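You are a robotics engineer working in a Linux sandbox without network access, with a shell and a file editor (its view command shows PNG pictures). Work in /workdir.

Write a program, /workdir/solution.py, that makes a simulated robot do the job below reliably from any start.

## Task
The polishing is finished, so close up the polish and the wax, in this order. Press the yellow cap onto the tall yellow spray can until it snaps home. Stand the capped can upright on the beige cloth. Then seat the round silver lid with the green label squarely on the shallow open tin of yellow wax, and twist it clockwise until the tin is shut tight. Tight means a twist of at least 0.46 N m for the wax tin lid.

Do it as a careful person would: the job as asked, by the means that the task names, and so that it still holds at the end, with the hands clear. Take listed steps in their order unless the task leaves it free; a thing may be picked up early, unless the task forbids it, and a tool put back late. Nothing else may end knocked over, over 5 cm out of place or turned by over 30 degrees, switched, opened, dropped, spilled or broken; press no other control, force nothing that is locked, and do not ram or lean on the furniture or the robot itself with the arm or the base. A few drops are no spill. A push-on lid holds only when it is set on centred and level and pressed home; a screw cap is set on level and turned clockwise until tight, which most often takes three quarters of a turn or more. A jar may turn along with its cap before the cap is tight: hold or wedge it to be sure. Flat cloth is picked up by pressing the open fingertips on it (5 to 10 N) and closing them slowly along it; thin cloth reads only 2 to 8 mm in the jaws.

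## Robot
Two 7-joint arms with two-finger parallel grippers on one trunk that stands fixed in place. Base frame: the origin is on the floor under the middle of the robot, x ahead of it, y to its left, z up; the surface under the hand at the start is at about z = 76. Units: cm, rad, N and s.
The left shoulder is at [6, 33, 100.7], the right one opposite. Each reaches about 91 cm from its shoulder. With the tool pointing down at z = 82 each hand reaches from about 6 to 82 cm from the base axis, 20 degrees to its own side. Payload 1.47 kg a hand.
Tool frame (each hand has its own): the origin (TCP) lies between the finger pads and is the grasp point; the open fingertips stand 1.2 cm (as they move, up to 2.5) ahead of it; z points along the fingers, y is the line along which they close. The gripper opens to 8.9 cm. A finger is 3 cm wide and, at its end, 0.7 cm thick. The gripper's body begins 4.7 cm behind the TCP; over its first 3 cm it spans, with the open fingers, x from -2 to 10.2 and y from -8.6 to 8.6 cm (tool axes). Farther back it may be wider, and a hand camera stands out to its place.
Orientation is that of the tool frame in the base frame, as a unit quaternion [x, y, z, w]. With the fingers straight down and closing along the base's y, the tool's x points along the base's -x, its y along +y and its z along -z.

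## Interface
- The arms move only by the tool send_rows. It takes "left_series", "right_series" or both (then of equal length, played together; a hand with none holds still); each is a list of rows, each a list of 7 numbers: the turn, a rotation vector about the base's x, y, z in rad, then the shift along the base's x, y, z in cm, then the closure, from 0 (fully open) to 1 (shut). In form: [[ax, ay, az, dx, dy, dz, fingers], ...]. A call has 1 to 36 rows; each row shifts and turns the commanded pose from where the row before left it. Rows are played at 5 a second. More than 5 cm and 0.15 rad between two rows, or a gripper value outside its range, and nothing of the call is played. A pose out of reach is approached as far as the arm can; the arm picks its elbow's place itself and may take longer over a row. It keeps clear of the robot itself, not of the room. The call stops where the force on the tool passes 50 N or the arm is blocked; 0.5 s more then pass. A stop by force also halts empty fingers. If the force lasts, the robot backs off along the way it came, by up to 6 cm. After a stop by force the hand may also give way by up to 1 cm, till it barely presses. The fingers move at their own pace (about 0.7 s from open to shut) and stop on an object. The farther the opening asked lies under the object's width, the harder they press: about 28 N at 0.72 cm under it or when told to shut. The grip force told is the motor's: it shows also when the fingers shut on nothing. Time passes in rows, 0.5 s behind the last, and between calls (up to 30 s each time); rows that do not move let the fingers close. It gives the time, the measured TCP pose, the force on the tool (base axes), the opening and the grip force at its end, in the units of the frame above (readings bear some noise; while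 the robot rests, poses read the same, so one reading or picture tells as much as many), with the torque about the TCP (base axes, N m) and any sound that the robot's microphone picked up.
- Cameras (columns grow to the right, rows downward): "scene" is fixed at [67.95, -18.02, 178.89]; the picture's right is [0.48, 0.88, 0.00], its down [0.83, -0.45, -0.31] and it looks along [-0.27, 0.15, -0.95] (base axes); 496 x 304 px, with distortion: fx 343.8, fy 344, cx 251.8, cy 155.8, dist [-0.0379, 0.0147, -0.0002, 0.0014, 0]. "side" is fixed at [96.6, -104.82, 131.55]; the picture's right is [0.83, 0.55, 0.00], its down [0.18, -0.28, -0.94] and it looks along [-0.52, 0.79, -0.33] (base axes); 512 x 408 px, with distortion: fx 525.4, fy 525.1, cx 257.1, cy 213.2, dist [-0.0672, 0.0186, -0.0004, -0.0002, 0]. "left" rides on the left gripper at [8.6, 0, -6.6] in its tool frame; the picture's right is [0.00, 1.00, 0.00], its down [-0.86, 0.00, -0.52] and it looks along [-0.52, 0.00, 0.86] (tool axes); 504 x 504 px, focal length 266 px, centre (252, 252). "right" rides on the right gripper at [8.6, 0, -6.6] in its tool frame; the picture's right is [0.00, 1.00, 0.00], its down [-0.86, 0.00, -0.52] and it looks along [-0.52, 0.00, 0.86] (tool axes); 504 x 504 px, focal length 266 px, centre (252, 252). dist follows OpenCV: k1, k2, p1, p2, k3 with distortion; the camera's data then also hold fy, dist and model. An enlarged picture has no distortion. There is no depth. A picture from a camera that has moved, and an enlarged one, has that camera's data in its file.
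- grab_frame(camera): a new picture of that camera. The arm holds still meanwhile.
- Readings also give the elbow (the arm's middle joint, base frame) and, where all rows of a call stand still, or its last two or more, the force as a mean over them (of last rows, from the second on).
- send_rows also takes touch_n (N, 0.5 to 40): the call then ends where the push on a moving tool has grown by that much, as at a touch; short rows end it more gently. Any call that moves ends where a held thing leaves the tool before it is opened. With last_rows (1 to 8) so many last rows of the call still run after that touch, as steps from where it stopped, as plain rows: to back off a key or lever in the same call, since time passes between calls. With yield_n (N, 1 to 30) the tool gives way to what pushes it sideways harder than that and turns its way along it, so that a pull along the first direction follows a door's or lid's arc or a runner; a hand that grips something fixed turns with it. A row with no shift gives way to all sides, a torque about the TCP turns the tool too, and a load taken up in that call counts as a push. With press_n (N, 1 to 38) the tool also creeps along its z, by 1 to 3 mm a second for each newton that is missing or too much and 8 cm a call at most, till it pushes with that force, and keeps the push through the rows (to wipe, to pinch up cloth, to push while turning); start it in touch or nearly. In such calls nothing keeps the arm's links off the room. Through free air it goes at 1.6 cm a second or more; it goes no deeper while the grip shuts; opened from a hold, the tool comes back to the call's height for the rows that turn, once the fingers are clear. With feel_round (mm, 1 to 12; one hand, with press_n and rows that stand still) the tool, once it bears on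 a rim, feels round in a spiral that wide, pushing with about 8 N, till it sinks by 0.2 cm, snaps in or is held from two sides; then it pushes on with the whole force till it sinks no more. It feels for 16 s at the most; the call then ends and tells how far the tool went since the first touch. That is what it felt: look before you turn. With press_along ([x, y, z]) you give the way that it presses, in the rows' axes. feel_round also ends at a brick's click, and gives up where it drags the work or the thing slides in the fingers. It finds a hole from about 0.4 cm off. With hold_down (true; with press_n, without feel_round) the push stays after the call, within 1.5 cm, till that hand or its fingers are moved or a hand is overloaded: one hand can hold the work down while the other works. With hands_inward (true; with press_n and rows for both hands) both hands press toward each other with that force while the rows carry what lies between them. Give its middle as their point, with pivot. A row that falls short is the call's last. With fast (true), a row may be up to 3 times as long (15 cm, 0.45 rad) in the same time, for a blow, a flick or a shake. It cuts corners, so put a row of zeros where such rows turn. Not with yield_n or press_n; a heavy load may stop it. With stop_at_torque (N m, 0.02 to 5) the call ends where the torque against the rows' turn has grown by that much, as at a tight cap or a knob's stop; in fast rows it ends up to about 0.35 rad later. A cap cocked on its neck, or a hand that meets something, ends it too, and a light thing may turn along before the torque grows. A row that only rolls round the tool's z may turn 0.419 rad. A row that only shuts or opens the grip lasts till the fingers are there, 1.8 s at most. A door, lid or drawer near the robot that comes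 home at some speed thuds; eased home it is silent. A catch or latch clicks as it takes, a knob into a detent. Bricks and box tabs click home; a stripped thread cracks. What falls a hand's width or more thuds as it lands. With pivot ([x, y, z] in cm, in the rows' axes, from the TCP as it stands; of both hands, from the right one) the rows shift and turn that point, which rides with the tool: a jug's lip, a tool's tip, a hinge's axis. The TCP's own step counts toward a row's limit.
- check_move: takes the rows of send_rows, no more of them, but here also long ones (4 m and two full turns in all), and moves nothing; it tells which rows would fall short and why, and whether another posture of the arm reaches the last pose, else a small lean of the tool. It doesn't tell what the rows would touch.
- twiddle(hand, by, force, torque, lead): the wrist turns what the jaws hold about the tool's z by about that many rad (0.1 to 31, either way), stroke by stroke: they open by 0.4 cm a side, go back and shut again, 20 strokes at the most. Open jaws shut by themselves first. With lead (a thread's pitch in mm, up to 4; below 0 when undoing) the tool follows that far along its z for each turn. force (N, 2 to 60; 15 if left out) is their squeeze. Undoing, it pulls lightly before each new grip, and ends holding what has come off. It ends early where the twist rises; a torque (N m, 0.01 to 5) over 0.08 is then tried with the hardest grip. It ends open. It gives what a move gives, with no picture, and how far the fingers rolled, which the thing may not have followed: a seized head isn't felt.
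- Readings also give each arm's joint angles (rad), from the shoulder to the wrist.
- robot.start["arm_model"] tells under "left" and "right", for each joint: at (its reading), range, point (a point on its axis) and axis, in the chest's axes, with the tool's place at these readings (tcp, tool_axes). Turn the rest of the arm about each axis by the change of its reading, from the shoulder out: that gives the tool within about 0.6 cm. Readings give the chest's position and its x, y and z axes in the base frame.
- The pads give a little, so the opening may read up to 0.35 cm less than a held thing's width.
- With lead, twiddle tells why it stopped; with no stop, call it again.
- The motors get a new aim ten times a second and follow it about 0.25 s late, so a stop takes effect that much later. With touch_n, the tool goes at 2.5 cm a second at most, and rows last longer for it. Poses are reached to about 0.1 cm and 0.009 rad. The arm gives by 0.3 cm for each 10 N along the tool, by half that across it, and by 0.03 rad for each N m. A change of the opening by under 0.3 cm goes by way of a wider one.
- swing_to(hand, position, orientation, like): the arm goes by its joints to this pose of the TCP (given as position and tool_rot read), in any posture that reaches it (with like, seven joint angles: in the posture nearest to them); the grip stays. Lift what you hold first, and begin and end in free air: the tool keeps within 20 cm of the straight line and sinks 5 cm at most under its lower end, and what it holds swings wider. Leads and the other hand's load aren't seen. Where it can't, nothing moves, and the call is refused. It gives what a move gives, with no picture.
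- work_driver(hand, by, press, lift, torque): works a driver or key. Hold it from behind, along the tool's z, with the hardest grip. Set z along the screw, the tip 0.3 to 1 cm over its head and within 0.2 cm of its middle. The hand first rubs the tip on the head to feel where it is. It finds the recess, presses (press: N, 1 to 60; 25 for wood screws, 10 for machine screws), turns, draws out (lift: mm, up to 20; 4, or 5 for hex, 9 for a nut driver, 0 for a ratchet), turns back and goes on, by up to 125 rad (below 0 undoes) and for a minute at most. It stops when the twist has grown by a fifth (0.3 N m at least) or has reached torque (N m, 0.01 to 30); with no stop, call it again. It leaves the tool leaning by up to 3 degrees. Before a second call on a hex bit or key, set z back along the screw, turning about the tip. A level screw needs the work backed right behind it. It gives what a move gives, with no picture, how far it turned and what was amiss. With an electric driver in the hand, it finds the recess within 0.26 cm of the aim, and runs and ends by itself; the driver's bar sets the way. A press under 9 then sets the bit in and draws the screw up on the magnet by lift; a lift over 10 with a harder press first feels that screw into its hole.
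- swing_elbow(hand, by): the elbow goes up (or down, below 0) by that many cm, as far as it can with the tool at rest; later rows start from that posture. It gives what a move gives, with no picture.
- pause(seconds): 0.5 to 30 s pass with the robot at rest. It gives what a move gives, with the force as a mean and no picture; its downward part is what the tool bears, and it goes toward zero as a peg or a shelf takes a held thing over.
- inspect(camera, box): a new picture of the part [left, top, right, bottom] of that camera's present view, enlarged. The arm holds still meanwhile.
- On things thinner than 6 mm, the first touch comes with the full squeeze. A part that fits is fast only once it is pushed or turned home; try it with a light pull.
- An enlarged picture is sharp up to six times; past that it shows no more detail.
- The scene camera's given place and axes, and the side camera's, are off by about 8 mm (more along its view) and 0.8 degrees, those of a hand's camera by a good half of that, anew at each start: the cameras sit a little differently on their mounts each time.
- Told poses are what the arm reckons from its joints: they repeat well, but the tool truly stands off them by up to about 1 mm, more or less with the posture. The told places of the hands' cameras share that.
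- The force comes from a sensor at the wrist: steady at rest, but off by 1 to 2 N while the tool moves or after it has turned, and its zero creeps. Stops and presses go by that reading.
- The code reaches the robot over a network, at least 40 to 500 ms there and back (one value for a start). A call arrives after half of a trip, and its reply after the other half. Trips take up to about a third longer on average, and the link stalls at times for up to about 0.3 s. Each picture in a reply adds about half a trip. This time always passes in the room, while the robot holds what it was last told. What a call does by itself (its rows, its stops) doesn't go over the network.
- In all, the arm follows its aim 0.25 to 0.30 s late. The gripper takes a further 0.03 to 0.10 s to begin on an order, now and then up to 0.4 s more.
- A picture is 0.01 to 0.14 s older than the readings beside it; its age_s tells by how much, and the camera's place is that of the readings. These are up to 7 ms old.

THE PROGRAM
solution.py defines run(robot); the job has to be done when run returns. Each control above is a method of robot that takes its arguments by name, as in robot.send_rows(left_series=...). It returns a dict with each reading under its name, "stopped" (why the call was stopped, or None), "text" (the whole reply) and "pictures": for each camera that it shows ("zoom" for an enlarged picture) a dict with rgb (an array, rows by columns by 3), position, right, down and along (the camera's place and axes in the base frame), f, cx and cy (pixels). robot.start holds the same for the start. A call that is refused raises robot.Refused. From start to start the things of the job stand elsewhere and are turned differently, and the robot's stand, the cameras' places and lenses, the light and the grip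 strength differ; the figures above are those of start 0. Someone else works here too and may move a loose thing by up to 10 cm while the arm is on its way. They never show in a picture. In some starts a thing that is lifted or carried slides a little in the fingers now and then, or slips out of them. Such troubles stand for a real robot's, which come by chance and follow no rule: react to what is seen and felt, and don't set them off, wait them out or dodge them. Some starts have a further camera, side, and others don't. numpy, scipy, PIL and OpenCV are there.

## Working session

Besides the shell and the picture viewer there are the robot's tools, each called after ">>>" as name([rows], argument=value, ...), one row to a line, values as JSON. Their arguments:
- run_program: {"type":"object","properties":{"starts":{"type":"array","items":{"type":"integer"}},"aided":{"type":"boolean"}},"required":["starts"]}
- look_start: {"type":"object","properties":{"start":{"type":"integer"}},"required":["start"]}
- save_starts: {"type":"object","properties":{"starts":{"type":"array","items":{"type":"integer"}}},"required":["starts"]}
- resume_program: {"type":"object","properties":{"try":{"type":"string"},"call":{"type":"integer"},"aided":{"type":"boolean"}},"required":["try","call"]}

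Start 0 reads:
time_s: 0.0
left_position: [37.74, 10.4, 115.1]
left_tool_rot: [0.0, 1.0, 0.0, 0.0]
left_contact_force: [0.0, 0.0, 0.0]
left_wrist_torque: [0.0, 0.0, 0.0]
left_gripper_width: 8.88
left_grasp_force: 0.0
left_joint angles: [0.92, -0.269, -0.244, 1.78, -0.065, 1.623, -2.461]
left_elbow: [5.3, 36.1, 130.3]
right_position: [35.35, -16.81, 110.87]
right_tool_rot: [0.0, 1.0, 0.0, 0.0]
right_contact_force: [0.0, 0.0, 0.0]
right_wrist_torque: [0.0, 0.0, 0.0]
right_gripper_width: 8.88
right_grasp_force: 0.1
right_joint angles: [1.187, -0.553, -0.482, 2.073, -0.246, 1.571, -2.374]
right_elbow: [3.99, -44.48, 128.1]
chest position: [-0.01, 0.0, 100.68]
chest axes: [[1.0, -0.0002, 0.0], [0.0002, 1.0, 0.0], [0.0, 0.0, 1.0]]
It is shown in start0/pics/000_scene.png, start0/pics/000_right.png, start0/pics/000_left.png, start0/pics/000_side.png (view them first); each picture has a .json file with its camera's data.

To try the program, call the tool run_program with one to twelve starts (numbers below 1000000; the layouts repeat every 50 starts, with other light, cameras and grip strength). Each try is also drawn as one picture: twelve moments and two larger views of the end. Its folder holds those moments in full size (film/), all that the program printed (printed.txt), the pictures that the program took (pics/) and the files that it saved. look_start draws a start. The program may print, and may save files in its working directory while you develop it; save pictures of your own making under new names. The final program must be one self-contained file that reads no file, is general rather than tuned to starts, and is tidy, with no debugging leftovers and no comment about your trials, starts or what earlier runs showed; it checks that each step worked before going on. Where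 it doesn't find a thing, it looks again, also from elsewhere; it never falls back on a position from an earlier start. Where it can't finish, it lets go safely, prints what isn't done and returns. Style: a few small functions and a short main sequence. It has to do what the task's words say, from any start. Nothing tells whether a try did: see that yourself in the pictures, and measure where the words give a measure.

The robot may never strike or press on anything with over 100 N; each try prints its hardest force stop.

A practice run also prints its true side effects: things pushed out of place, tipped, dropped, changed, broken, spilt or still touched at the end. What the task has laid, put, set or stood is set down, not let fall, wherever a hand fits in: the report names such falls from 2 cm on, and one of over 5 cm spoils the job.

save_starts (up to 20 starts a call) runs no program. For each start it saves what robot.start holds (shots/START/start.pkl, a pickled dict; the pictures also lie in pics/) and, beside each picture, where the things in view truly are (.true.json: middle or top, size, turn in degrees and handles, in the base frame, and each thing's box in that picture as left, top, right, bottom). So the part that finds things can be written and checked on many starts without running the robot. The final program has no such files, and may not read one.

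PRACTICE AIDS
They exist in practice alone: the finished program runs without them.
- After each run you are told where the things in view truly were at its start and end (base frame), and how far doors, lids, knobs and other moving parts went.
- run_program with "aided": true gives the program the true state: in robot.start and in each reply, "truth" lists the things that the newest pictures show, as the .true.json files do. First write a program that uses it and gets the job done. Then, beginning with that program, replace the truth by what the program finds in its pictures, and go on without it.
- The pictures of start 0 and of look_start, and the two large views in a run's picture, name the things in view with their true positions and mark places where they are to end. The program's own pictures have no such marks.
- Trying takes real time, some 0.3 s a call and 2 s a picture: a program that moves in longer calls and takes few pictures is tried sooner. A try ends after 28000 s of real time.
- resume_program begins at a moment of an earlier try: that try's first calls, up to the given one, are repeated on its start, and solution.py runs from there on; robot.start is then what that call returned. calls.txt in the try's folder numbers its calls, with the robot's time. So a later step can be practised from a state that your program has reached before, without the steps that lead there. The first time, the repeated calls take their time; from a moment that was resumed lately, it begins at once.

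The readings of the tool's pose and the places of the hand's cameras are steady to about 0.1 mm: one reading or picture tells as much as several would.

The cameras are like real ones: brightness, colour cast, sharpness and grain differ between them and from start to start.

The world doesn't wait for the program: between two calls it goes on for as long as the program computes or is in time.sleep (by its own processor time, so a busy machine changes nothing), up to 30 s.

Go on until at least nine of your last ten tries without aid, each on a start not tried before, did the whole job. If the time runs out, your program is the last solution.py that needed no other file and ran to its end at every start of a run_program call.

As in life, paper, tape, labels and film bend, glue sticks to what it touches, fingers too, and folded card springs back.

```bash
cd /workdir && ls -laR . | head -50 && for f in start0/pics/*.json; do echo $f; cat $f; echo; done; nproc; free -g; python3 -c "import cv2, scipy, numpy; print(cv2.__version__, scipy.__version__, numpy.__version__)"
```

```text
.:
total 16
drwxr-xr-x  4 agent agent 4096 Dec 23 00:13 .
drwxr-xr-x 22 root  root  4096 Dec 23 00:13 ..
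drwxr-xr-x  2 agent agent 4096 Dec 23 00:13 pics
drwxr-xr-x  3 agent agent 4096 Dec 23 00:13 start0

./pics:
total 8
drwxr-xr-x 2 agent agent 4096 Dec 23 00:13 .
drwxr-xr-x 4 agent agent 4096 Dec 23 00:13 ..

./start0:
total 12
drwxr-xr-x 3 agent agent 4096 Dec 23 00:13 .
drwxr-xr-x 4 agent agent 4096 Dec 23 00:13 ..
drwxr-xr-x 2 agent agent 4096 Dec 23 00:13 pics

./start0/pics:
total 1444
drwxr-xr-x 2 agent agent   4096 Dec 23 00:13 .
drwxr-xr-x 3 agent agent   4096 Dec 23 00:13 ..
-rw-r--r-- 1 agent agent    189 Jan  1  1970 000_left.json
-rw-r--r-- 1 agent agent 391753 Jan  1  1970 000_left.png
-rw-r--r-- 1 agent agent    196 Jan  1  1970 000_right.json
-rw-r--r-- 1 agent agent 430475 Jan  1  1970 000_right.png
-rw-r--r-- 1 agent agent    275 Jan  1  1970 000_scene.json
-rw-r--r-- 1 agent agent 285411 Jan  1  1970 000_scene.png
-rw-r--r-- 1 agent agent    274 Jan  1  1970 000_side.json
-rw-r--r-- 1 agent agent 337786 Jan  1  1970 000_side.png
start0/pics/000_left.json
{"position": [29.1, 10.49, 121.74], "right": [0.0005, 1.0, 0.0003], "down": [0.8565, -0.0006, 0.5162], "along": [0.5162, -0.0, -0.8565], "f": 266.1, "cx": 252.0, "cy": 252.0, "age_s": 0.11}
start0/pics/000_right.json
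{"position": [26.76, -16.87, 117.57], "right": [0.0003, 1.0, -0.0002], "down": [0.8563, -0.0002, 0.5165], "along": [0.5165, -0.0003, -0.8563], "f": 266.1, "cx": 252.0, "cy": 252.0, "age_s": 0.127}
start0/pics/000_scene.json
{"position": [67.95, -18.02, 178.89], "right": [0.4789, 0.8779, 0.0], "down": [0.8339, -0.4549, -0.3126], "along": [-0.2745, 0.1497, -0.9499], "f": 343.8, "cx": 251.8, "cy": 155.8, "fy": 344.0, "dist": [-0.0379, 0.0147, -0.0002, 0.0014, 0], "model": "radial", "age_s": 0.135}
start0/pics/000_side.json
{"position": [96.6, -104.82, 131.55], "right": [0.8336, 0.5524, 0.0], "down": [0.1836, -0.277, -0.9432], "along": [-0.521, 0.7862, -0.3323], "f": 525.4, "cx": 257.1, "cy": 213.2, "fy": 525.1, "dist": [-0.0672, 0.0186, -0.0004, -0.0002, 0], "model": "radial", "age_s": 0.119}
2
               total        used        free      shared  buff/cache   available
Mem:               3           0           3           0           0           3
Swap:              0           0           0
4.12.0 1.16.1 2.3.5
```

View /workdir/start0/pics/000_scene.png

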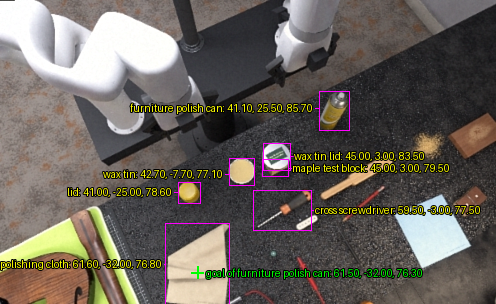

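View /workdir/start0/pics/000_right.png

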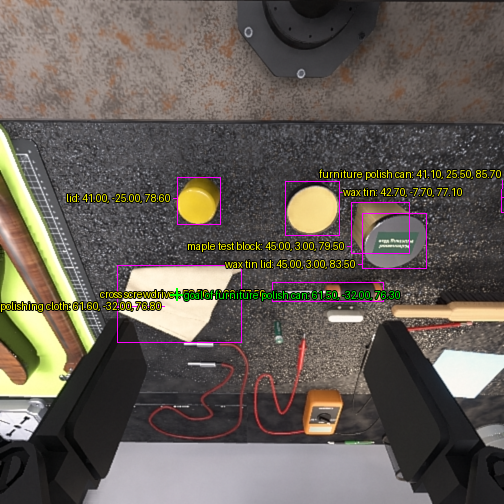

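View /workdir/start0/pics/000_left.png

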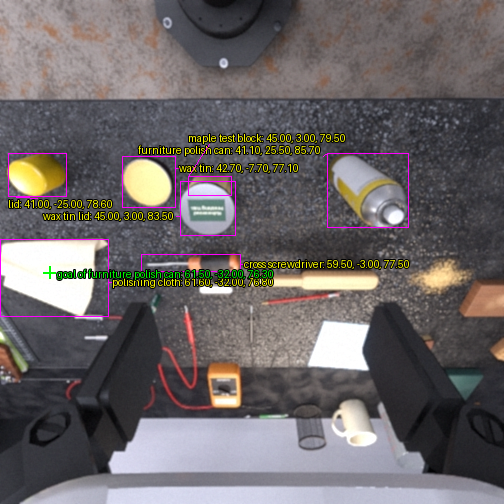

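View /workdir/start0/pics/000_side.png

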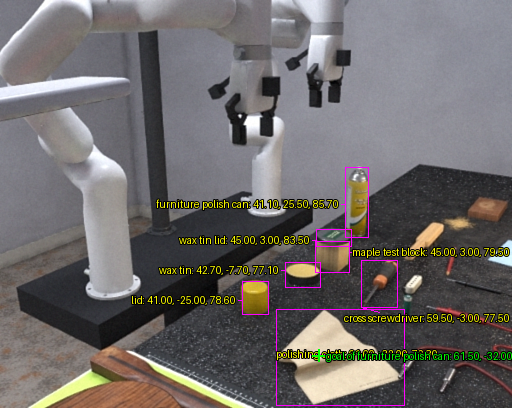

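>>> save_starts(starts=[0,1,2,3,4,5,6,7,8,9,10,11,12,13,14,15,16,17,18,19])

```text
shots/0: start.pkl, pics/000_scene.true.json, pics/000_right.true.json, pics/000_left.true.json, pics/000_side.true.json
shots/1: start.pkl, pics/000_scene.true.json, pics/000_right.true.json, pics/000_left.true.json, pics/000_side.true.json
shots/2: start.pkl, pics/000_scene.true.json, pics/000_right.true.json, pics/000_left.true.json, pics/000_side.true.json
shots/3: start.pkl, pics/000_scene.true.json, pics/000_right.true.json, pics/000_left.true.json, pics/000_side.true.json
shots/4: start.pkl, pics/000_scene.true.json, pics/000_right.true.json, pics/000_left.true.json, pics/000_side.true.json
shots/5: start.pkl, pics/000_scene.true.json, pics/000_right.true.json, pics/000_left.true.json, pics/000_side.true.json
shots/6: start.pkl, pics/000_scene.true.json, pics/000_right.true.json, pics/000_left.true.json, pics/000_side.true.json
shots/7: start.pkl, pics/000_scene.true.json, pics/000_right.true.json, pics/000_left.true.json, pics/000_side.true.json
shots/8: start.pkl, pics/000_scene.true.json, pics/000_right.true.json, pics/000_left.true.json, pics/000_side.true.json
shots/9: start.pkl, pics/000_scene.true.json, pics/000_right.true.json, pics/000_left.true.json, pics/000_side.true.json
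shots/10: start.pkl, pics/000_scene.true.json, pics/000_right.true.json, pics/000_left.true.json, pics/000_side.true.json
shots/11: start.pkl, pics/000_scene.true.json, pics/000_right.true.json, pics/000_left.true.json, pics/000_side.true.json
shots/12: start.pkl, pics/000_scene.true.json, pics/000_right.true.json, pics/000_left.true.json, pics/000_side.true.json
shots/13: start.pkl, pics/000_scene.true.json, pics/000_right.true.json, pics/000_left.true.json, pics/000_side.true.json
shots/14: start.pkl, pics/000_scene.true.json, pics/000_right.true.json, pics/000_left.true.json, pics/000_side.true.json
shots/15: start.pkl, pics/000_scene.true.json, pics/000_right.true.json, pics/000_left.true.json, pics/000_side.true.json
shots/16: start.pkl, pics/000_scene.true.json, pics/000_right.true.json, pics/000_left.true.json, pics/000_side.true.json
shots/17: start.pkl, pics/000_scene.true.json, pics/000_right.true.json, pics/000_left.true.json, pics/000_side.true.json
shots/18: start.pkl, pics/000_scene.true.json, pics/000_right.true.json, pics/000_left.true.json, pics/000_side.true.json
shots/19: start.pkl, pics/000_scene.true.json, pics/000_right.true.json, pics/000_left.true.json, pics/000_side.true.json
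```

```bash
cd /workdir && ls shots/0 shots/0/pics; cat shots/0/pics/000_scene.true.json; echo; python3 -c "
import pickle
s=pickle.load(open('shots/0/start.pkl','rb'))
for k,v in s.items():
    if k=='pictures':
        for c,p in v.items(): print(c,{a:(b if a!='rgb' else b.shape) for a,b in p.items()})
    else: print(k,':',v)
"
```

```text
shots/0:
pics
start.pkl

shots/0/pics:
000_left.json
000_left.png
000_left.true.json
000_right.json
000_right.png
000_right.true.json
000_scene.json
000_scene.png
000_scene.true.json
000_side.json
000_side.png
000_side.true.json
{"time_s": 0.0, "things": [{"name": "furniture polish can", "centre": [41.1, 25.5, 85.7], "size": [5.7, 5.7, 19.5], "yaw": 59.0, "tilt": 0, "foot_top_z": [76.0, 95.5], "box": [319, 91, 349, 130]}, {"name": "polishing cloth", "centre": [61.6, -32.0, 76.8], "corners": [[75.4, -30.9, 76.1], [55.5, -19.0, 76.1], [54.9, -38.7, 76.9], [65.8, -44.9, 76.1]], "top_z": 79.2, "own_corners": [[55.5, -19.0, 76.1], [63.4, -34.1, 76.1], [65.8, -44.9, 76.1], [75.4, -30.9, 76.1]], "lies_open": 0.7, "box": [165, 223, 229, 309]}, {"name": "wax tin", "centre": [42.7, -7.7, 77.1], "size": [8.0, 8.0, 2.2], "yaw": 123.0, "tilt": 0, "foot_top_z": [76.0, 78.2], "box": [229, 158, 254, 185]}, {"name": "wax tin lid", "centre": [45.0, 3.0, 83.5], "size": [8.6, 8.6, 1.1], "yaw": -90.0, "tilt": 0, "foot_top_z": [83.0, 84.1], "box": [263, 143, 290, 170]}, {"name": "lid", "centre": [41.0, -25.0, 78.6], "size": [5.7, 5.7, 5.2], "yaw": -90.0, "tilt": 0, "foot_top_z": [76.0, 81.2], "box": [178, 182, 200, 203]}, {"name": "maple test block", "centre": [45.0, 3.0, 79.5], "size": [6.0, 6.0, 7.0], "yaw": -90.0, "tilt": 0, "foot_top_z": [76.0, 83.0], "box": [262, 159, 288, 176]}, {"name": "cross screwdriver", "centre": [59.5, -3.0, 77.5], "size":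 [20.4, 3.4, 3.1], "yaw": -86.0, "tilt": 0, "foot_top_z": [76.0, 79.1], "handles": [[59.1, 2.6, 77.5]], "box": [253, 190, 311, 230]}]}
stopped : None
text : time_s: 0.0
left_position: [37.74, 10.4, 115.1]
left_tool_rot: [0.0, 1.0, 0.0, 0.0]
left_contact_force: [0.0, 0.0, 0.0]
left_wrist_torque: [0.0, 0.0, 0.0]
left_gripper_width: 8.88
left_grasp_force: 0.0
left_joint angles: [0.92, -0.269, -0.244, 1.78, -0.065, 1.623, -2.461]
left_elbow: [5.3, 36.1, 130.3]
right_position: [35.35, -16.81, 110.87]
right_tool_rot: [0.0, 1.0, 0.0, 0.0]
right_contact_force: [0.0, 0.0, 0.0]
right_wrist_torque: [0.0, 0.0, 0.0]
right_gripper_width: 8.88
right_grasp_force: 0.1
right_joint angles: [1.187, -0.553, -0.482, 2.073, -0.246, 1.571, -2.374]
right_elbow: [3.99, -44.48, 128.1]
chest position: [-0.01, 0.0, 100.68]
chest axes: [[1.0, -0.0002, 0.0], [0.0002, 1.0, 0.0], [0.0, 0.0, 1.0]]
time_s : 0.0
left_position : [37.74, 10.4, 115.1]
left_tool_rot : [0.0, 1.0, 0.0, 0.0]
left_contact_force : [0.0, 0.0, 0.0]
left_wrist_torque : [0.0, 0.0, 0.0]
left_gripper_width : 8.88
left_grasp_force : 0.0
left_joint angles : [0.92, -0.269, -0.244, 1.78, -0.065, 1.623, -2.461]
left_elbow : [5.3, 36.1, 130.3]
right_position : [35.35, -16.81, 110.87]
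right_tool_rot : [0.0, 1.0, 0.0, 0.0]
right_contact_force : [0.0, 0.0, 0.0]
right_wrist_torque : [0.0, 0.0, 0.0]
right_gripper_width : 8.88
right_grasp_force : 0.1
right_joint angles : [1.187, -0.553, -0.482, 2.073, -0.246, 1.571, -2.374]
right_elbow : [3.99, -44.48, 128.1]
chest position : [-0.01, 0.0, 100.68]
chest axes : [[1.0, -0.0002, 0.0], [0.0002, 1.0, 0.0], [0.0, 0.0, 1.0]]
scene {'position': array([ 67.95, -18.02, 178.89]), 'right': array([0.4789, 0.8779, 0.    ]), 'down': array([ 0.8339, -0.4549, -0.3126]), 'along': array([-0.2745,  0.1497, -0.9499]), 'f': 343.8, 'cx': 251.8, 'cy': 155.8, 'fy': 344.0, 'dist': array([-0.0379,  0.0147, -0.0002,  0.0014,  0.    ]), 'model': 'radial', 'age_s': 0.135, 'rgb': (304, 496, 3)}
right {'position': array([ 26.76, -16.87, 117.57]), 'right': array([ 3.e-04,  1.e+00, -2.e-04]), 'down': array([ 8.563e-01, -2.000e-04,  5.165e-01]), 'along': array([ 5.165e-01, -3.000e-04, -8.563e-01]), 'f': 266.1, 'cx': 252.0, 'cy': 252.0, 'age_s': 0.127, 'rgb': (504, 504, 3)}
left {'position': array([ 29.1 ,  10.49, 121.74]), 'right': array([5.e-04, 1.e+00, 3.e-04]), 'down': array([ 8.565e-01, -6.000e-04,  5.162e-01]), 'along': array([ 0.5162, -0.    , -0.8565]), 'f': 266.1, 'cx': 252.0, 'cy': 252.0, 'age_s': 0.11, 'rgb': (504, 504, 3)}
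side {'position': array([  96.6 , -104.82,  131.55]), 'right': array([0.8336, 0.5524, 0.    ]), 'down': array([ 0.1836, -0.277 , -0.9432]), 'along': array([-0.521 ,  0.7862, -0.3323]), 'f': 525.4, 'cx': 257.1, 'cy': 213.2, 'fy': 525.1, 'dist': array([-0.0672,  0.0186, -0.0004, -0.0002,  0.    ]), 'model': 'radial', 'age_s': 0.119, 'rgb': (408, 512, 3)}
arm_model : {'left': {'at': [0.92014, -0.26913, -0.24452, 1.78041, -0.0644, 1.62333, -2.46144], 'range': [[-3.05433, 3.05433], [-2.02458, 2.05949], [-3.05433, 3.05433], [-0.05236, 3.15905], [-3.05433, 3.05433], [-1.65806, 3.10669], [-3.05433, 3.05433]], 'point': [[6.0, 33.0, 0.0], [6.0, 33.0, 0.0], [1.28, 39.2, 28.24], [5.27, 36.06, 29.6], [31.85, 15.18, 39.09], [31.85, 15.18, 39.09], [37.75, 10.4, 29.39]], 'axis': [[0.0, 0.0, -1.0], [0.7956, 0.6058, 0.0], [0.1611, -0.2116, -0.964], [0.6306, 0.7734, -0.0644], [-0.7761, 0.6285, -0.0517], [0.6293, 0.7772, -0.0001], [0.0007, -0.0004, 1.0]], 'slides': [False, False, False, False, False, False, False], 'tcp': [37.74, 10.41, 14.41], 'tool_axes': [[-1.0, 0.0005, 0.0007], [0.0005, 1.0, 0.0004], [-0.0007, 0.0004, -1.0]]}, 'right': {'at': [1.1863, -0.55344, -0.48154, 2.07275, -0.24592, 1.5701, -2.37295], 'range': [[-3.05433, 3.05433], [-2.02458, 2.05949], [-3.05433, 3.05433], [-0.05236, 3.15905], [-3.05433, 3.05433], [-1.65806, 3.10669], [-3.05433, 3.05433]], 'point': [[6.0, -33.0, 0.0], [6.0, -33.0, 0.0], [0.22, -47.28, 24.92], [3.96, -44.52, 27.37], [29.91, -22.07, 34.86], [29.91, -22.07, 34.86], [35.37, -16.79, 25.16]], 'axis': [[0.0, 0.0, 1.0], [-0.927, 0.3751, 0.0], [-0.1972, -0.4873, 0.8507], [-0.6739, 0.6976, 0.2434], [0.7191, 0.6949, -0.0008], [-0.6949, 0.7191, 0.0], [-0.0001, -0.0001, -1.0]], 'slides': [False, False, False, False, False, False, False], 'tcp': [35.37, -16.79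, 10.18], 'tool_axes': [[-1.0, 0.0004, 0.0001], [0.0004, 1.0, -0.0001], [-0.0001, -0.0001, -1.0]]}}
```

```bash
cd /workdir && python3 -c "
import json
for i in range(20):
    t=json.load(open(f'shots/{i}/pics/000_scene.true.json'))
    print(i)
    for o in (t if isinstance(t,list) else t.get('things',t)):
        print('  ',{k:v for k,v in o.items() if k!='box'})
" | head -120
```

```text
0
   {'name': 'furniture polish can', 'centre': [41.1, 25.5, 85.7], 'size': [5.7, 5.7, 19.5], 'yaw': 59.0, 'tilt': 0, 'foot_top_z': [76.0, 95.5]}
   {'name': 'polishing cloth', 'centre': [61.6, -32.0, 76.8], 'corners': [[75.4, -30.9, 76.1], [55.5, -19.0, 76.1], [54.9, -38.7, 76.9], [65.8, -44.9, 76.1]], 'top_z': 79.2, 'own_corners': [[55.5, -19.0, 76.1], [63.4, -34.1, 76.1], [65.8, -44.9, 76.1], [75.4, -30.9, 76.1]], 'lies_open': 0.7}
   {'name': 'wax tin', 'centre': [42.7, -7.7, 77.1], 'size': [8.0, 8.0, 2.2], 'yaw': 123.0, 'tilt': 0, 'foot_top_z': [76.0, 78.2]}
   {'name': 'wax tin lid', 'centre': [45.0, 3.0, 83.5], 'size': [8.6, 8.6, 1.1], 'yaw': -90.0, 'tilt': 0, 'foot_top_z': [83.0, 84.1]}
   {'name': 'lid', 'centre': [41.0, -25.0, 78.6], 'size': [5.7, 5.7, 5.2], 'yaw': -90.0, 'tilt': 0, 'foot_top_z': [76.0, 81.2]}
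   {'name': 'maple test block', 'centre': [45.0, 3.0, 79.5], 'size': [6.0, 6.0, 7.0], 'yaw': -90.0, 'tilt': 0, 'foot_top_z': [76.0, 83.0]}
   {'name': 'cross screwdriver', 'centre': [59.5, -3.0, 77.5], 'size': [20.4, 3.4, 3.1], 'yaw': -86.0, 'tilt': 0, 'foot_top_z': [76.0, 79.1], 'handles': [[59.1, 2.6, 77.5]]}
1
   {'name': 'furniture polish can', 'centre': [46.3, 43.7, 85.7], 'size': [5.7, 5.7, 19.5], 'yaw': 28.0, 'tilt': 0, 'foot_top_z': [76.0, 95.5]}
   {'name': 'polishing cloth', 'centre': [56.6, -27.0, 76.8], 'corners': [[70.4, -25.9, 76.1], [50.5, -14.0, 76.1], [49.9, -33.7, 76.9], [60.8, -39.9, 76.1]], 'top_z': 79.2, 'own_corners': [[50.5, -14.0, 76.1], [58.4, -29.1, 76.1], [60.8, -39.9, 76.1], [70.4, -25.9, 76.1]], 'lies_open': 0.7}
   {'name': 'wax tin', 'centre': [31.1, 8.7, 77.1], 'size': [8.0, 8.0, 2.2], 'yaw': -85.0, 'tilt': 0, 'foot_top_z': [76.0, 78.2]}
   {'name': 'wax tin lid', 'centre': [40.0, 8.0, 83.5], 'size': [8.6, 8.6, 1.1], 'yaw': -90.0, 'tilt': 0, 'foot_top_z': [83.0, 84.1]}
   {'name': 'lid', 'centre': [36.0, -20.0, 78.6], 'size': [5.7, 5.7, 5.2], 'yaw': -90.0, 'tilt': 0, 'foot_top_z': [76.0, 81.2]}
   {'name': 'maple test block', 'centre': [40.0, 8.0, 79.5], 'size': [6.0, 6.0, 7.0], 'yaw': -90.0, 'tilt': 0, 'foot_top_z': [76.0, 83.0]}
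   {'name': 'bench brush', 'centre': [56.8, 26.9, 78.3], 'size': [25.2, 3.4, 4.6], 'yaw': -90.0, 'tilt': 0, 'foot_top_z': [76.0, 80.6]}
   {'name': 'cross screwdriver', 'centre': [54.5, 2.0, 77.5], 'size': [20.4, 3.4, 3.1], 'yaw': -86.0, 'tilt': 0, 'foot_top_z': [76.0, 79.1], 'handles': [[54.1, 7.6, 77.5]]}
2
   {'name': 'furniture polish can', 'centre': [30.5, 28.6, 85.7], 'size': [5.7, 5.7, 19.5], 'yaw': 83.0, 'tilt': 0, 'foot_top_z': [76.0, 95.5]}
   {'name': 'polishing cloth', 'centre': [56.6, -27.0, 76.8], 'corners': [[70.4, -25.9, 76.1], [50.6, -14.0, 76.1], [49.9, -33.7, 76.9], [60.9, -39.9, 76.1]], 'top_z': 79.2, 'own_corners': [[50.6, -14.0, 76.1], [58.4, -29.1, 76.1], [60.9, -39.9, 76.1], [70.4, -25.9, 76.1]], 'lies_open': 0.7}
   {'name': 'wax tin', 'centre': [45.8, -8.4, 77.1], 'size': [8.0, 8.0, 2.2], 'yaw': 94.0, 'tilt': 0, 'foot_top_z': [76.0, 78.2]}
   {'name': 'wax tin lid', 'centre': [40.0, 8.0, 83.5], 'size': [8.6, 8.6, 1.1], 'yaw': -90.0, 'tilt': 0, 'foot_top_z': [83.0, 84.1]}
   {'name': 'guitar neck', 'centre': [58.9, -50.7, 78.7], 'size': [8.6, 66.6, 3.9], 'yaw': -90.0, 'tilt': 0, 'foot_top_z': [76.7, 80.7]}
   {'name': 'guitar end jack plug', 'centre': [70.0, -22.9, 76.7], 'size': [1.4, 1.4, 7.9], 'yaw': 179.0, 'tilt': 90, 'foot_top_z': [76.0, 77.4]}
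   {'name': 'maple test block', 'centre': [40.0, 8.0, 79.5], 'size': [6.0, 6.0, 7.0], 'yaw': -90.0, 'tilt': 0, 'foot_top_z': [76.0, 83.0]}
   {'name': 'lid', 'centre': [36.0, -20.0, 78.6], 'size': [5.7, 5.7, 5.2], 'yaw': -90.0, 'tilt': 0, 'foot_top_z': [76.0, 81.2]}
   {'name': 'amp end jack plug', 'centre': [77.0, -23.0, 76.7], 'size': [1.4, 1.4, 7.9], 'yaw': 178.0, 'tilt': 90, 'foot_top_z': [76.0, 77.4]}
   {'name': 'penlight battery', 'centre': [64.0, -6.5, 78.5], 'size': [1.4, 1.4, 5.0], 'yaw': -90.0, 'tilt': 0, 'foot_top_z': [76.0, 81.0]}
   {'name': 'first tuning key', 'centre': [78.6, -55.4, 79.6], 'handles': [[78.6, -55.4, 79.6]], 'moves': 'turns', 'axis': [0.28, -0.96, 0.0], 'pivot': [78.2, -54.0, 79.6], 'now': 0.0, 'shut_open': [0.0, 360.0]}
   {'name': 'cross screwdriver', 'centre': [54.5, 2.0, 77.5], 'size': [20.4, 3.4, 3.1], 'yaw': -86.0, 'tilt': 0, 'foot_top_z': [76.0, 79.1], 'handles': [[54.1, 7.6, 77.5]]}
3
   {'name': 'furniture polish can', 'centre': [46.1, 43.3, 85.7], 'size': [5.7, 5.7, 19.5], 'yaw': 76.0, 'tilt': 0, 'foot_top_z': [76.0, 95.5]}
   {'name': 'polishing cloth', 'centre': [61.6, -22.0, 76.8], 'corners': [[75.4, -20.9, 76.1], [55.5, -9.0, 76.1], [54.9, -28.7, 76.9], [65.9, -34.9, 76.1]], 'top_z': 79.2, 'own_corners': [[55.5, -9.0, 76.1], [63.4, -24.1, 76.1], [65.9, -34.9, 76.1], [75.4, -20.9, 76.1]], 'lies_open': 0.7}
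   {'name': 'wax tin', 'centre': [35.9, 1.3, 77.1], 'size': [8.0, 8.0, 2.2], 'yaw': -46.0, 'tilt': 0, 'foot_top_z': [76.0, 78.2]}
   {'name': 'wax tin lid', 'centre': [45.0, 13.0, 83.5], 'size': [8.6, 8.6, 1.1], 'yaw': -90.0, 'tilt': 0, 'foot_top_z': [83.0, 84.1]}
   {'name': 'lid', 'centre': [41.0, -15.0, 78.6], 'size': [5.7, 5.7, 5.2], 'yaw': -90.0, 'tilt': 0, 'foot_top_z': [76.0, 81.2]}
   {'name': 'maple test block', 'centre': [45.0, 13.0, 79.5], 'size': [6.0, 6.0, 7.0], 'yaw': -90.0, 'tilt': 0, 'foot_top_z': [76.0, 83.0]}
   {'name': 'cross screwdriver', 'centre': [59.5, 7.0, 77.5], 'size': [20.4, 3.4, 3.1], 'yaw': -86.0, 'tilt': 0, 'foot_top_z': [76.0, 79.1], 'handles': [[59.1, 12.6, 77.5]]}
   {'name': 'penlight battery', 'centre': [69.0, -1.5, 78.5], 'size': [1.4, 1.4, 5.0], 'yaw': -90.0, 'tilt': 0, 'foot_top_z': [76.0, 81.0]}
   {'name': 'spare pickup', 'centre': [65.5, 12.0, 76.8], 'size': [8.4, 3.3, 1.7], 'yaw': -90.0, 'tilt': 0, 'foot_top_z': [76.0, 77.7]}
4
   {'name': 'furniture polish can', 'centre': [45.4, 28.2, 85.7], 'size': [5.7, 5.7, 19.5], 'yaw': 175.0, 'tilt': 0, 'foot_top_z': [76.0, 95.5]}
   {'name': 'polishing cloth', 'centre': [66.6, -22.0, 76.8], 'corners': [[80.4, -20.9, 76.1], [60.5, -9.0, 76.1], [59.9, -28.7, 76.9], [70.9, -34.9, 76.1]], 'top_z': 79.2, 'own_corners': [[60.5, -9.0, 76.1], [68.4, -24.1, 76.1], [70.9, -34.9, 76.1], [80.4, -20.9, 76.1]], 'lies_open': 0.7}
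   {'name': 'wax tin', 'centre': [47.1, -25.4, 77.1], 'size': [8.0, 8.0, 2.2], 'yaw': 86.0, 'tilt': 0, 'foot_top_z': [76.0, 78.2]}
   {'name': 'lid', 'centre': [46.0, -15.0, 78.6], 'size': [5.7, 5.7, 5.2], 'yaw': -90.0, 'tilt': 0, 'foot_top_z': [76.0, 81.2]}
   {'name': 'wax tin lid', 'centre': [50.0, 13.0, 83.5], 'size': [8.6, 8.6, 1.1], 'yaw': -90.0, 'tilt': 0, 'foot_top_z': [83.0, 84.1]}
   {'name': 'maple test block', 'centre': [50.0, 13.0, 79.5], 'size': [6.0, 6.0, 7.0], 'yaw': -90.0, 'tilt': 0, 'foot_top_z': [76.0, 83.0]}
5
   {'name': 'furniture polish can', 'centre': [43.7, 41.3, 85.7], 'size': [5.7, 5.7, 19.5], 'yaw': -37.0, 'tilt': 0, 'foot_top_z': [76.0, 95.5]}
   {'name': 'polishing cloth', 'centre': [61.6, -27.0, 76.8], 'corners': [[75.4, -25.9, 76.1], [55.5, -14.0, 76.1], [54.9, -33.7, 76.9], [65.8, -39.9, 76.1]], 'top_z': 79.2, 'own_corners': [[55.5, -14.0, 76.1], [63.4, -29.1, 76.1], [65.8, -39.9, 76.1], [75.4, -25.9, 76.1]], 'lies_open': 0.7}
   {'name': 'wax tin', 'centre': [51.2, -1.7, 77.1], 'size': [8.0, 8.0, 2.2], 'yaw': -87.0, 'tilt': 0, 'foot_top_z': [76.0, 78.2]}
   {'name': 'wax tin lid', 'centre': [45.0, 8.0, 83.5], 'size': [8.6, 8.6, 1.1], 'yaw': -90.0, 'tilt': 0, 'foot_top_z': [83.0, 84.1]}
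   {'name': 'lid', 'centre': [41.0, -20.0, 78.6], 'size': [5.7, 5.7, 5.2], 'yaw': -90.0, 'tilt': 0, 'foot_top_z': [76.0, 81.2]}
   {'name': 'maple test block', 'centre': [45.0, 8.0, 79.5], 'size': [6.0, 6.0, 7.0], 'yaw': -90.0, 'tilt': 0, 'foot_top_z': [76.0, 83.0]}
   {'name': 'cross screwdriver', 'centre': [59.5, 2.0, 77.5], 'size': [20.4, 3.4, 3.1], 'yaw': -86.0, 'tilt': 0, 'foot_top_z': [76.0, 79.1], 'handles': [[59.1, 7.6, 77.5]]}
   {'name': 'penlight battery', 'centre': [69.0, -6.5, 78.5], 'size': [1.4, 1.4, 5.0], 'yaw': -90.0, 'tilt': 0, 'foot_top_z': [76.0, 81.0]}
6
   {'name': 'furniture polish can', 'centre': [38.7, 38.1, 85.7], 'size': [5.7, 5.7, 19.5], 'yaw': -30.0, 'tilt': 0, 'foot_top_z': [76.0, 95.5]}
   {'name': 'polishing cloth', 'centre': [56.6, -22.0, 76.8], 'corners': [[70.4, -20.9, 76.1], [50.6, -9.0, 76.1], [49.9, -28.7, 76.9], [60.9, -34.9, 76.1]], 'top_z': 79.2, 'own_corners': [[50.6, -9.0, 76.1], [58.4, -24.1, 76.1], [60.9, -34.9, 76.1], [70.4, -20.9, 76.1]], 'lies_open': 0.7}
   {'name': 'wax tin', 'centre': [44.6, 2.1, 77.1], 'size': [8.0, 8.0, 2.2], 'yaw': -89.0, 'tilt': 0, 'foot_top_z': [76.0, 78.2]}
   {'name': 'wax tin lid', 'centre': [40.0, 13.0, 83.5], 'size': [8.6, 8.6, 1.1], 'yaw': -90.0, 'tilt': 0, 'foot_top_z': [83.0, 84.1]}
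   {'name': 'lid', 'centre': [36.0, -15.0, 78.6], 'size': [5.7, 5.7, 5.2], 'yaw': -90.0, 'tilt': 0, 'foot_top_z': [76.0, 81.2]}
   {'name': 'maple test block', 'centre': [40.0, 13.0, 79.5], 'size': [6.0, 6.0, 7.0], 'yaw': -90.0, 'tilt': 0, 'foot_top_z': [76.0, 83.0]}
7
   {'name': 'furniture polish can', 'centre': [47.5, 41.3, 85.7], 'size': [5.7, 5.7, 19.5], 'yaw': 20.0, 'tilt': 0, 'foot_top_z': [76.0, 95.5]}
   {'name': 'polishing cloth', 'centre': [66.6, -27.0, 76.8], 'corners': [[80.4, -25.9, 76.1], [60.5, -14.0, 76.1], [59.9, -33.7, 76.9], [70.8, -39.9, 76.1]], 'top_z': 79.2, 'own_corners': [[60.5, -14.0, 76.1], [68.4, -29.1, 76.1], [70.8, -39.9, 76.1], [80.4, -25.9, 76.1]], 'lies_open': 0.7}
   {'name': 'wax tin', 'centre': [43.6, -10.1, 77.1], 'size': [8.0, 8.0, 2.2], 'yaw': 37.0, 'tilt': 0, 'foot_top_z': [76.0, 78.2]}
   {'name': 'wax tin lid', 'centre': [50.0, 8.0, 83.5], 'size': [8.6, 8.6, 1.1], 'yaw': -90.0, 'tilt': 0, 'foot_top_z': [83.0, 84.1]}
   {'name': 'lid', 'centre': [46.0, -20.0, 78.6], 'size': [5.7, 5.7, 5.2], 'yaw': -90.0, 'tilt': 0, 'foot_top_z': [76.0, 81.2]}
   {'name': 'maple test block', 'centre': [50.0, 8.0, 79.5], 'size': [6.0, 6.0, 7.0], 'yaw': -90.0, 'tilt': 0, 'foot_top_z': [76.0, 83.0]}
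8
   {'name': 'furniture polish can', 'centre': [47.6, 34.7, 85.7], 'size': [5.7, 5.7, 19.5], 'yaw': 156.0, 'tilt': 0, 'foot_top_z': [76.0, 95.5]}
   {'name': 'polishing cloth', 'centre': [56.6, -27.0, 76.8], 'corners': [[70.4, -25.9, 76.1], [50.5, -14.0, 76.1], [49.9, -33.7, 76.9], [60.8, -39.9, 76.1]], 'top_z': 79.2, 'own_corners': [[50.5, -14.0, 76.1], [58.4, -29.1, 76.1], [60.8, -39.9, 76.1], [70.4, -25.9, 76.1]], 'lies_open': 0.7}
   {'name': 'wax tin', 'centre': [36.5, -1.8, 77.1], 'size': [8.0, 8.0, 2.2], 'yaw': -105.0, 'tilt': 0, 'foot_top_z': [76.0, 78.2]}
   {'name': 'wax tin lid', 'centre': [40.0, 8.0, 83.5], 'size': [8.6, 8.6, 1.1], 'yaw': -90.0, 'tilt': 0, 'foot_top_z': [83.0, 84.1]}
   {'name': 'lid', 'centre': [36.0, -20.0, 78.6], 'size': [5.7, 5.7, 5.2], 'yaw': -90.0, 'tilt': 0, 'foot_top_z': [76.0, 81.2]}
   {'name': 'penlight battery', 'centre': [64.0, -6.5, 78.5], 'size': [1.4, 1.4, 5.0], 'yaw': -90.0, 'tilt': 0, 'foot_top_z': [76.0, 81.0]}
   {'name': 'cross screwdriver', 'centre': [54.5, 2.0, 77.5], 'size': [20.4, 3.4, 3.1], 'yaw': -86.0, 'tilt': 0, 'foot_top_z': [76.0, 79.1], 'handles': [[54.1, 7.6, 77.5]]}
   {'name': 'maple test block', 'centre': [40.0, 8.0, 79.5], 'size': [6.0, 6.0, 7.0], 'yaw': -90.0, 'tilt': 0, 'foot_top_z': [76.0, 83.0]}
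   {'name': 'spare pickup', 'centre': [60.5, 7.0, 76.8], 'size': [8.4, 3.3, 1.7], 'yaw': -90.0, 'tilt': 0, 'foot_top_z': [76.0, 77.7]}
9
   {'name': 'furniture polish can', 'centre': [36.8, 26.5, 85.7], 'size': [5.7, 5.7, 19.5], 'yaw': -36.0, 'tilt': 0, 'foot_top_z': [76.0, 95.5]}
   {'name': 'polishing cloth', 'centre': [61.6, -27.0, 76.8], 'corners': [[75.4, -25.9, 76.1], [55.5, -14.0, 76.1], [54.9, -33.7, 76.9], [65.8, -39.9, 76.1]], 'top_z': 79.2, 'own_corners': [[55.5, -14.0, 76.1], [63.4, -29.1, 76.1], [65.8, -39.9, 76.1], [75.4, -25.9, 76.1]], 'lies_open': 0.7}
   {'name': 'wax tin', 'centre': [37.0, -6.8, 77.1], 'size': [8.0, 8.0, 2.2], 'yaw': -14.0, 'tilt': 0, 'foot_top_z': [76.0, 78.2]}
   {'name': 'wax tin lid', 'centre': [45.0, 8.0, 83.5], 'size': [8.6, 8.6, 1.1], 'yaw': -90.0, 'tilt': 0, 'foot_top_z': [83.0, 84.1]}
   {'name': 'lid', 'centre': [41.0, -20.0, 78.6], 'size': [5.7, 5.7, 5.2], 'yaw': -90.0, 'tilt': 0, 'foot_top_z': [76.0, 81.2]}
   {'name': 'maple test block', 'centre': [45.0, 8.0, 79.5], 'size': [6.0, 6.0, 7.0], 'yaw': -90.0, 'tilt': 0, 'foot_top_z': [76.0, 83.0]}
10
   {'name': 'furniture polish can', 'centre': [55.3, 21.8, 85.7], 'size': [5.7, 5.7, 19.5], 'yaw': 171.0, 'tilt': 0, 'foot_top_z': [76.0, 95.5]}
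   {'name': 'polishing cloth', 'centre': [61.6, -32.0, 76.8], 'corners': [[75.4, -30.9, 76.1], [55.5, -19.0, 76.1], [54.9, -38.7, 76.9], [65.8, -44.9, 76.1]], 'top_z': 79.2, 'own_corners': [[55.5, -19.0, 76.1], [63.4, -34.1, 76.1], [65.8, -44.9, 76.1], [75.4, -30.9, 76.1]], 'lies_open': 0.7}
   {'name': 'wax tin', 'centre': [34.4, -4.3, 77.1], 'size': [8.0, 8.0, 2.2], 'yaw': 2.0, 'tilt': 0, 'foot_top_z': [76.0, 78.2]}
   {'name': 'wax tin lid', 'centre': [45.0, 3.0, 83.5], 'size': [8.6, 8.6, 1.1], 'yaw': -90.0, 'tilt': 0, 'foot_top_z': [83.0, 84.1]}
   {'name': 'maple test block', 'centre': [45.0, 3.0, 79.5], 'size': [6.0, 6.0, 7.0], 'yaw': -90.0, 'tilt': 0, 'foot_top_z': [76.0, 83.0]}
   {'name': 'lid', 'centre': [41.0, -25.0, 78.6], 'size': [5.7, 5.7, 5.2], 'yaw': -90.0, 'tilt': 0, 'foot_top_z': [76.0, 81.2]}
11
   {'name': 'furniture polish can', 'centre': [33.7, 15.3, 85.7], 'size': [5.7, 5.7, 19.5], 'yaw': -138.0, 'tilt': 0, 'foot_top_z': [76.0, 95.5]}
   {'name': 'polishing cloth', 'centre': [61.6, -22.0, 76.8], 'corners': [[75.4, -20.9, 76.1], [55.5, -9.0, 76.1], [54.9, -28.7, 76.9], [65.9, -34.9, 76.1]], 'top_z': 79.2, 'own_corners': [[55.5, -9.0, 76.1], [63.4, -24.1, 76.1], [65.9, -34.9, 76.1], [75.4, -20.9, 76.1]], 'lies_open': 0.7}
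   {'name': 'wax tin', 'centre': [35.6, -3.2, 77.1], 'size': [8.0, 8.0, 2.2], 'yaw': -109.0, 'tilt': 0, 'foot_top_z': [76.0, 78.2]}
   {'name': 'wax tin lid', 'centre': [45.0, 13.0, 83.5], 'size': [8.6, 8.6, 1.1], 'yaw': -90.0, 'tilt': 0, 'foot_top_z': [83.0, 84.1]}
   {'name': 'maple test block', 'centre': [45.0, 13.0, 79.5], 'size': [6.0, 6.0, 7.0], 'yaw': -90.0, 'tilt': 0, 'foot_top_z': [76.0, 83.0]}
   {'name': 'lid', 'centre': [41.0, -15.0, 78.6], 'size': [5.7, 5.7, 5.2], 'yaw': -90.0, 'tilt': 0, 'foot_top_z': [76.0, 81.2]}
   {'name': 'cross screwdriver', 'centre': [59.5, 7.0, 77.5], 'size': [20.4, 3.4, 3.1], 'yaw': -86.0, 'tilt': 0, 'foot_top_z': [76.0, 79.1], 'handles': [[59.1, 12.6, 77.5]]}
   {'name': 'spare pickup', 'centre': [65.5, 12.0, 76.8], 'size': [8.4, 3.3, 1.7], 'yaw': -90.0, 'tilt': 0, 'foot_top_z': [76.0, 77.7]}
   {'name': 'bench brush', 'centre': [61.8, 31.9, 78.3], 'size': [25.2, 3.4, 4.6], 'yaw': -90.0, 'tilt': 0, 'foot_top_z': [76.0, 80.6]}
12
   {'name': 'furniture polish can', 'centre': [37.4, 25.7, 85.7], 'size': [5.7, 5.7, 19.5], 'yaw': 92.0, 'tilt': 0, 'foot_top_z': [76.0, 95.5]}
   {'name': 'polishing cloth', 'centre': [56.6, -32.0, 76.8], 'corners': [[70.4, -30.9, 76.1], [50.5, -19.0, 76.1], [49.9, -38.7, 76.9], [60.8, -44.9, 76.1]], 'top_z': 79.2, 'own_corners': [[50.5, -19.0, 76.1], [58.4, -34.1, 76.1], [60.8, -44.9, 76.1], [70.4, -30.9, 76.1]], 'lies_open': 0.7}
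   {'name': 'wax tin', 'centre': [40.7, -9.5, 77.1], 'size': [8.0, 8.0, 2.2], 'yaw': 79.0, 'tilt': 0, 'foot_top_z': [76.0, 78.2]}
   {'name': 'wax tin lid', 'centre': [40.0, 3.0, 83.5], 'size': [8.6, 8.6, 1.1], 'yaw': -90.0, 'tilt': 0, 'foot_top_z': [83.0, 84.1]}
   {'name': 'maple test block', 'centre': [40.0, 3.0, 79.5], 'size': [6.0, 6.0, 7.0], 'yaw': -90.0, 'tilt': 0, 'foot_top_z': [76.0, 83.0]}
   {'name': 'lid', 'centre': [36.0, -25.0, 78.6], 'size': [5.7, 5.7, 5.2], 'yaw': -90.0, 'tilt': 0, 'foot_top_z': [76.0, 81.2]}
   {'name': 'bench brush', 'centre': [56.8, 21.9, 78.3], 'size': [25.2, 3.4, 4.6], 'yaw': -90.0, 'tilt': 0, 'foot_top_z': [76.0, 80.6]}
   {'name': 'cross screwdriver', 'centre': [54.5, -3.0, 77.5], 'size': [20.4, 3.4, 3.1], 'yaw': -86.0, 'tilt': 0, 'foot_top_z': [76.0, 79.1], 'handles': [[54.1, 2.6, 77.5]]}
   {'name': 'spare pickup', 'centre': [60.5, 2.0, 76.8], 'size': [8.4, 3.3, 1.7], 'yaw': -90.0, 'tilt': 0, 'foot_top_z': [76.0, 77.7]}
13
   {'name': 'furniture polish can', 'centre': [40.2, 15.2, 85.7], 'size': [5.7, 5.7, 19.5], 'yaw': 145.0, 'tilt': 0, 'foot_top_z': [76.0, 95.5]}
   {'name': 'polishing cloth', 'centre': [66.6, -27.0, 76.8], 'corners': [[80.4, -25.9, 76.1], [60.5, -14.0, 76.1], [59.9, -33.7, 76.9], [70.8, -39.9, 76.1]], 'top_z': 79.2, 'own_corners': [[60.5, -14.0, 76.1], [68.4, -29.1, 76.1], [70.8, -39.9, 76.1], [80.4, -25.9, 76.1]], 'lies_open': 0.7}
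   {'name': 'wax tin', 'centre': [45.8, -9.6, 77.1], 'size': [8.0, 8.0, 2.2], 'yaw': 175.0, 'tilt': 0, 'foot_top_z': [76.0, 78.2]}
   {'name': 'wax tin lid', 'centre': [50.0, 8.0, 83.5], 'size': [8.6, 8.6, 1.1], 'yaw': -90.0, 'tilt': 0, 'foot_top_z': [83.0, 84.1]}
   {'name': 'maple test block', 'centre': [50.0, 8.0, 79.5], 'size': [6.0, 6.0, 7.0], 'yaw': -90.0, 'tilt': 0, 'foot_top_z': [76.0, 83.0]}
```

```bash
cd /workdir && mkdir -p tools view && cat > tools/montage.py <<'E'
import sys, cv2, numpy as np
def montage(files, cols, out, scale=1.0, labels=None):
    ims=[cv2.imread(f) if isinstance(f,str) else f for f in files]
    ims=[cv2.resize(i,None,fx=scale,fy=scale,interpolation=cv2.INTER_AREA if scale<1 else cv2.INTER_CUBIC) for i in ims]
    h=max(i.shape[0] for i in ims); w=max(i.shape[1] for i in ims)
    rows=(len(ims)+cols-1)//cols
    M=np.zeros((rows*h,cols*w,3),np.uint8)
    for k,i in enumerate(ims):
        i=i.copy()
        if labels: cv2.putText(i,str(labels[k]),(4,14),0,0.5,(0,255,0),1)
        M[k//cols*h:k//cols*h+i.shape[0],k%cols*w:k%cols*w+i.shape[1]]=i
    cv2.imwrite(out,M)
if __name__=='__main__':
    montage(sys.argv[4:],int(sys.argv[1]),sys.argv[3],float(sys.argv[2]),[f[-28:] for f in sys.argv[4:]])
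E
python3 tools/montage.py 4 0.8 view/m_scene.png $(for i in $(seq 0 19); do echo shots/$i/pics/000_scene.png; done)
python3 tools/montage.py 4 0.8 view/m_right.png $(for i in $(seq 0 11); do echo shots/$i/pics/000_right.png; done)
python3 -c "
import json,pickle,glob
for i in range(20):
    T={}
    for f in glob.glob(f'shots/{i}/pics/*.true.json'):
        for o in json.load(open(f))['things']: T[o['name']]=o
    s=pickle.load(open(f'shots/{i}/start.pkl','rb'))
    print(i,*[T[n]['centre'][:2] for n in ['furniture polish can','wax tin','wax tin lid','lid','polishing cloth']],s['left_position'],s['right_position'],list(s['pictures'])[3:], s['pictures']['scene']['position'],s['pictures']['left']['f'], s['chest position'])
"
```

```text
0 [41.1, 25.5] [42.7, -7.7] [45.0, 3.0] [41.0, -25.0] [61.6, -32.0] [37.74, 10.4, 115.1] [35.35, -16.81, 110.87] ['side'] [ 67.95 -18.02 178.89] 266.1 [-0.01, 0.0, 100.68]
1 [46.3, 43.7] [31.1, 8.7] [40.0, 8.0] [36.0, -20.0] [56.6, -27.0] [37.3, 27.36, 113.23] [37.96, -9.62, 115.87] ['side'] [ 66.5   -4.24 182.63] 266.1 [0.02, 0.01, 100.67]
2 [30.5, 28.6] [45.8, -8.4] [40.0, 8.0] [36.0, -20.0] [56.6, -27.0] [36.96, 13.08, 117.0] [54.98, -33.02, 109.63] ['side'] [ 10.12 -17.64 181.11] 266.1 [-0.01, -0.01, 100.69]
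3 [46.1, 43.3] [35.9, 1.3] [45.0, 13.0] [41.0, -15.0] [61.6, -22.0] [38.37, 25.86, 115.84] [46.15, -3.75, 110.87] ['side'] [ 42.33  34.51 183.83] 266.1 [0.0, -0.01, 100.71]
4 [45.4, 28.2] [47.1, -25.4] [50.0, 13.0] [46.0, -15.0] [66.6, -22.0] [34.76, 18.13, 116.63] [36.52, -14.25, 113.65] ['side'] [ 33.62  27.56 177.73] 266.1 [-0.01, 0.02, 100.69]
5 [43.7, 41.3] [51.2, -1.7] [45.0, 8.0] [41.0, -20.0] [61.6, -27.0] [32.67, 21.51, 116.97] [37.94, -9.59, 110.74] ['side'] [ 40.95  27.21 222.93] 266.1 [-0.01, -0.0, 100.7]
6 [38.7, 38.1] [44.6, 2.1] [40.0, 13.0] [36.0, -15.0] [56.6, -22.0] [33.25, 20.69, 118.71] [31.77, -4.26, 114.46] ['side'] [ 54.1  -19.91 216.07] 266.1 [-0.01, -0.01, 100.67]
7 [47.5, 41.3] [43.6, -10.1] [50.0, 8.0] [46.0, -20.0] [66.6, -27.0] [32.11, 63.36, 114.21] [37.83, -10.04, 117.01] ['side'] [ 39.49 -15.03 191.44] 266.1 [0.0, 0.01, 100.68]
8 [47.6, 34.7] [36.5, -1.8] [40.0, 8.0] [36.0, -20.0] [56.6, -27.0] [32.36, 22.15, 116.17] [48.24, -9.47, 114.36] ['side'] [ 40.99  -5.66 221.74] 266.1 [0.0, -0.01, 100.68]
9 [36.8, 26.5] [37.0, -6.8] [45.0, 8.0] [41.0, -20.0] [61.6, -27.0] [36.33, 14.58, 116.64] [37.58, -11.26, 114.98] ['side'] [ 72.72 -19.01 214.28] 266.1 [-0.01, 0.01, 100.7]
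10 [55.3, 21.8] [34.4, -4.3] [45.0, 3.0] [41.0, -25.0] [61.6, -32.0] [37.28, 12.11, 114.12] [36.46, -14.34, 115.08] ['side'] [ 73.06  -9.23 177.95] 266.1 [-0.01, 0.0, 100.68]
11 [33.7, 15.3] [35.6, -3.2] [45.0, 13.0] [41.0, -15.0] [61.6, -22.0] [35.59, 16.35, 109.13] [36.28, -14.72, 118.76] ['side'] [ 60.07  10.6  178.03] 266.1 [-0.0, -0.01, 100.7]
12 [37.4, 25.7] [40.7, -9.5] [40.0, 3.0] [36.0, -25.0] [56.6, -32.0] [36.47, 14.23, 111.17] [35.24, -17.0, 115.12] ['side'] [ 45.77  -5.18 220.81] 266.1 [0.0, -0.01, 100.69]
13 [40.2, 15.2] [45.8, -9.6] [50.0, 8.0] [46.0, -20.0] [66.6, -27.0] [36.76, 13.54, 111.68] [35.88, -15.65, 119.01] ['side'] [ 56.08   2.33 181.56] 266.1 [-0.01, 0.01, 100.71]
14 [46.5, 34.1] [47.9, -4.6] [45.0, 8.0] [41.0, -20.0] [61.6, -27.0] [35.57, 16.44, 108.93] [38.25, -8.4, 112.08] ['side'] [ 70.65  16.36 180.61] 266.1 [0.0, -0.02, 100.72]
15 [48.1, 23.0] [32.3, -1.6] [40.0, 8.0] [36.0, -20.0] [56.6, -27.0] [36.59, 13.91, 119.3] [36.75, -13.38, 118.86] ['side'] [ 60.53   3.08 179.7 ] 266.1 [-0.01, -0.0, 100.68]
16 [45.0, 40.1] [40.5, -15.5] [40.0, 3.0] [36.0, -25.0] [56.6, -32.0] [35.11, 17.39, 113.11] [36.38, -14.43, 117.11] ['side'] [ 51.54 -12.99 224.16] 266.1 [-0.0, 0.01, 100.71]
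17 [44.7, 19.8] [38.3, -8.2] [45.0, 8.0] [41.0, -20.0] [61.6, -27.0] [36.01, 15.41, 115.15] [34.93, -17.63, 119.2] ['side'] [ 45.76   1.69 182.66] 266.1 [-0.02, 0.01, 100.7]
18 [43.6, 40.2] [41.5, -11.7] [50.0, 3.0] [46.0, -25.0] [66.6, -32.0] [34.66, 18.16, 118.94] [35.55, -16.44, 110.4] ['side'] [ 36.95  14.89 191.78] 266.1 [-0.01, 0.0, 100.69]
19 [49.9, 12.4] [43.7, -6.7] [40.0, 3.0] [36.0, -25.0] [56.6, -32.0] [36.72, 13.59, 115.62] [31.79, -22.82, 115.73] ['side'] [ 52.35 -28.39 177.64] 266.1 [0.0, -0.01, 100.71]
```

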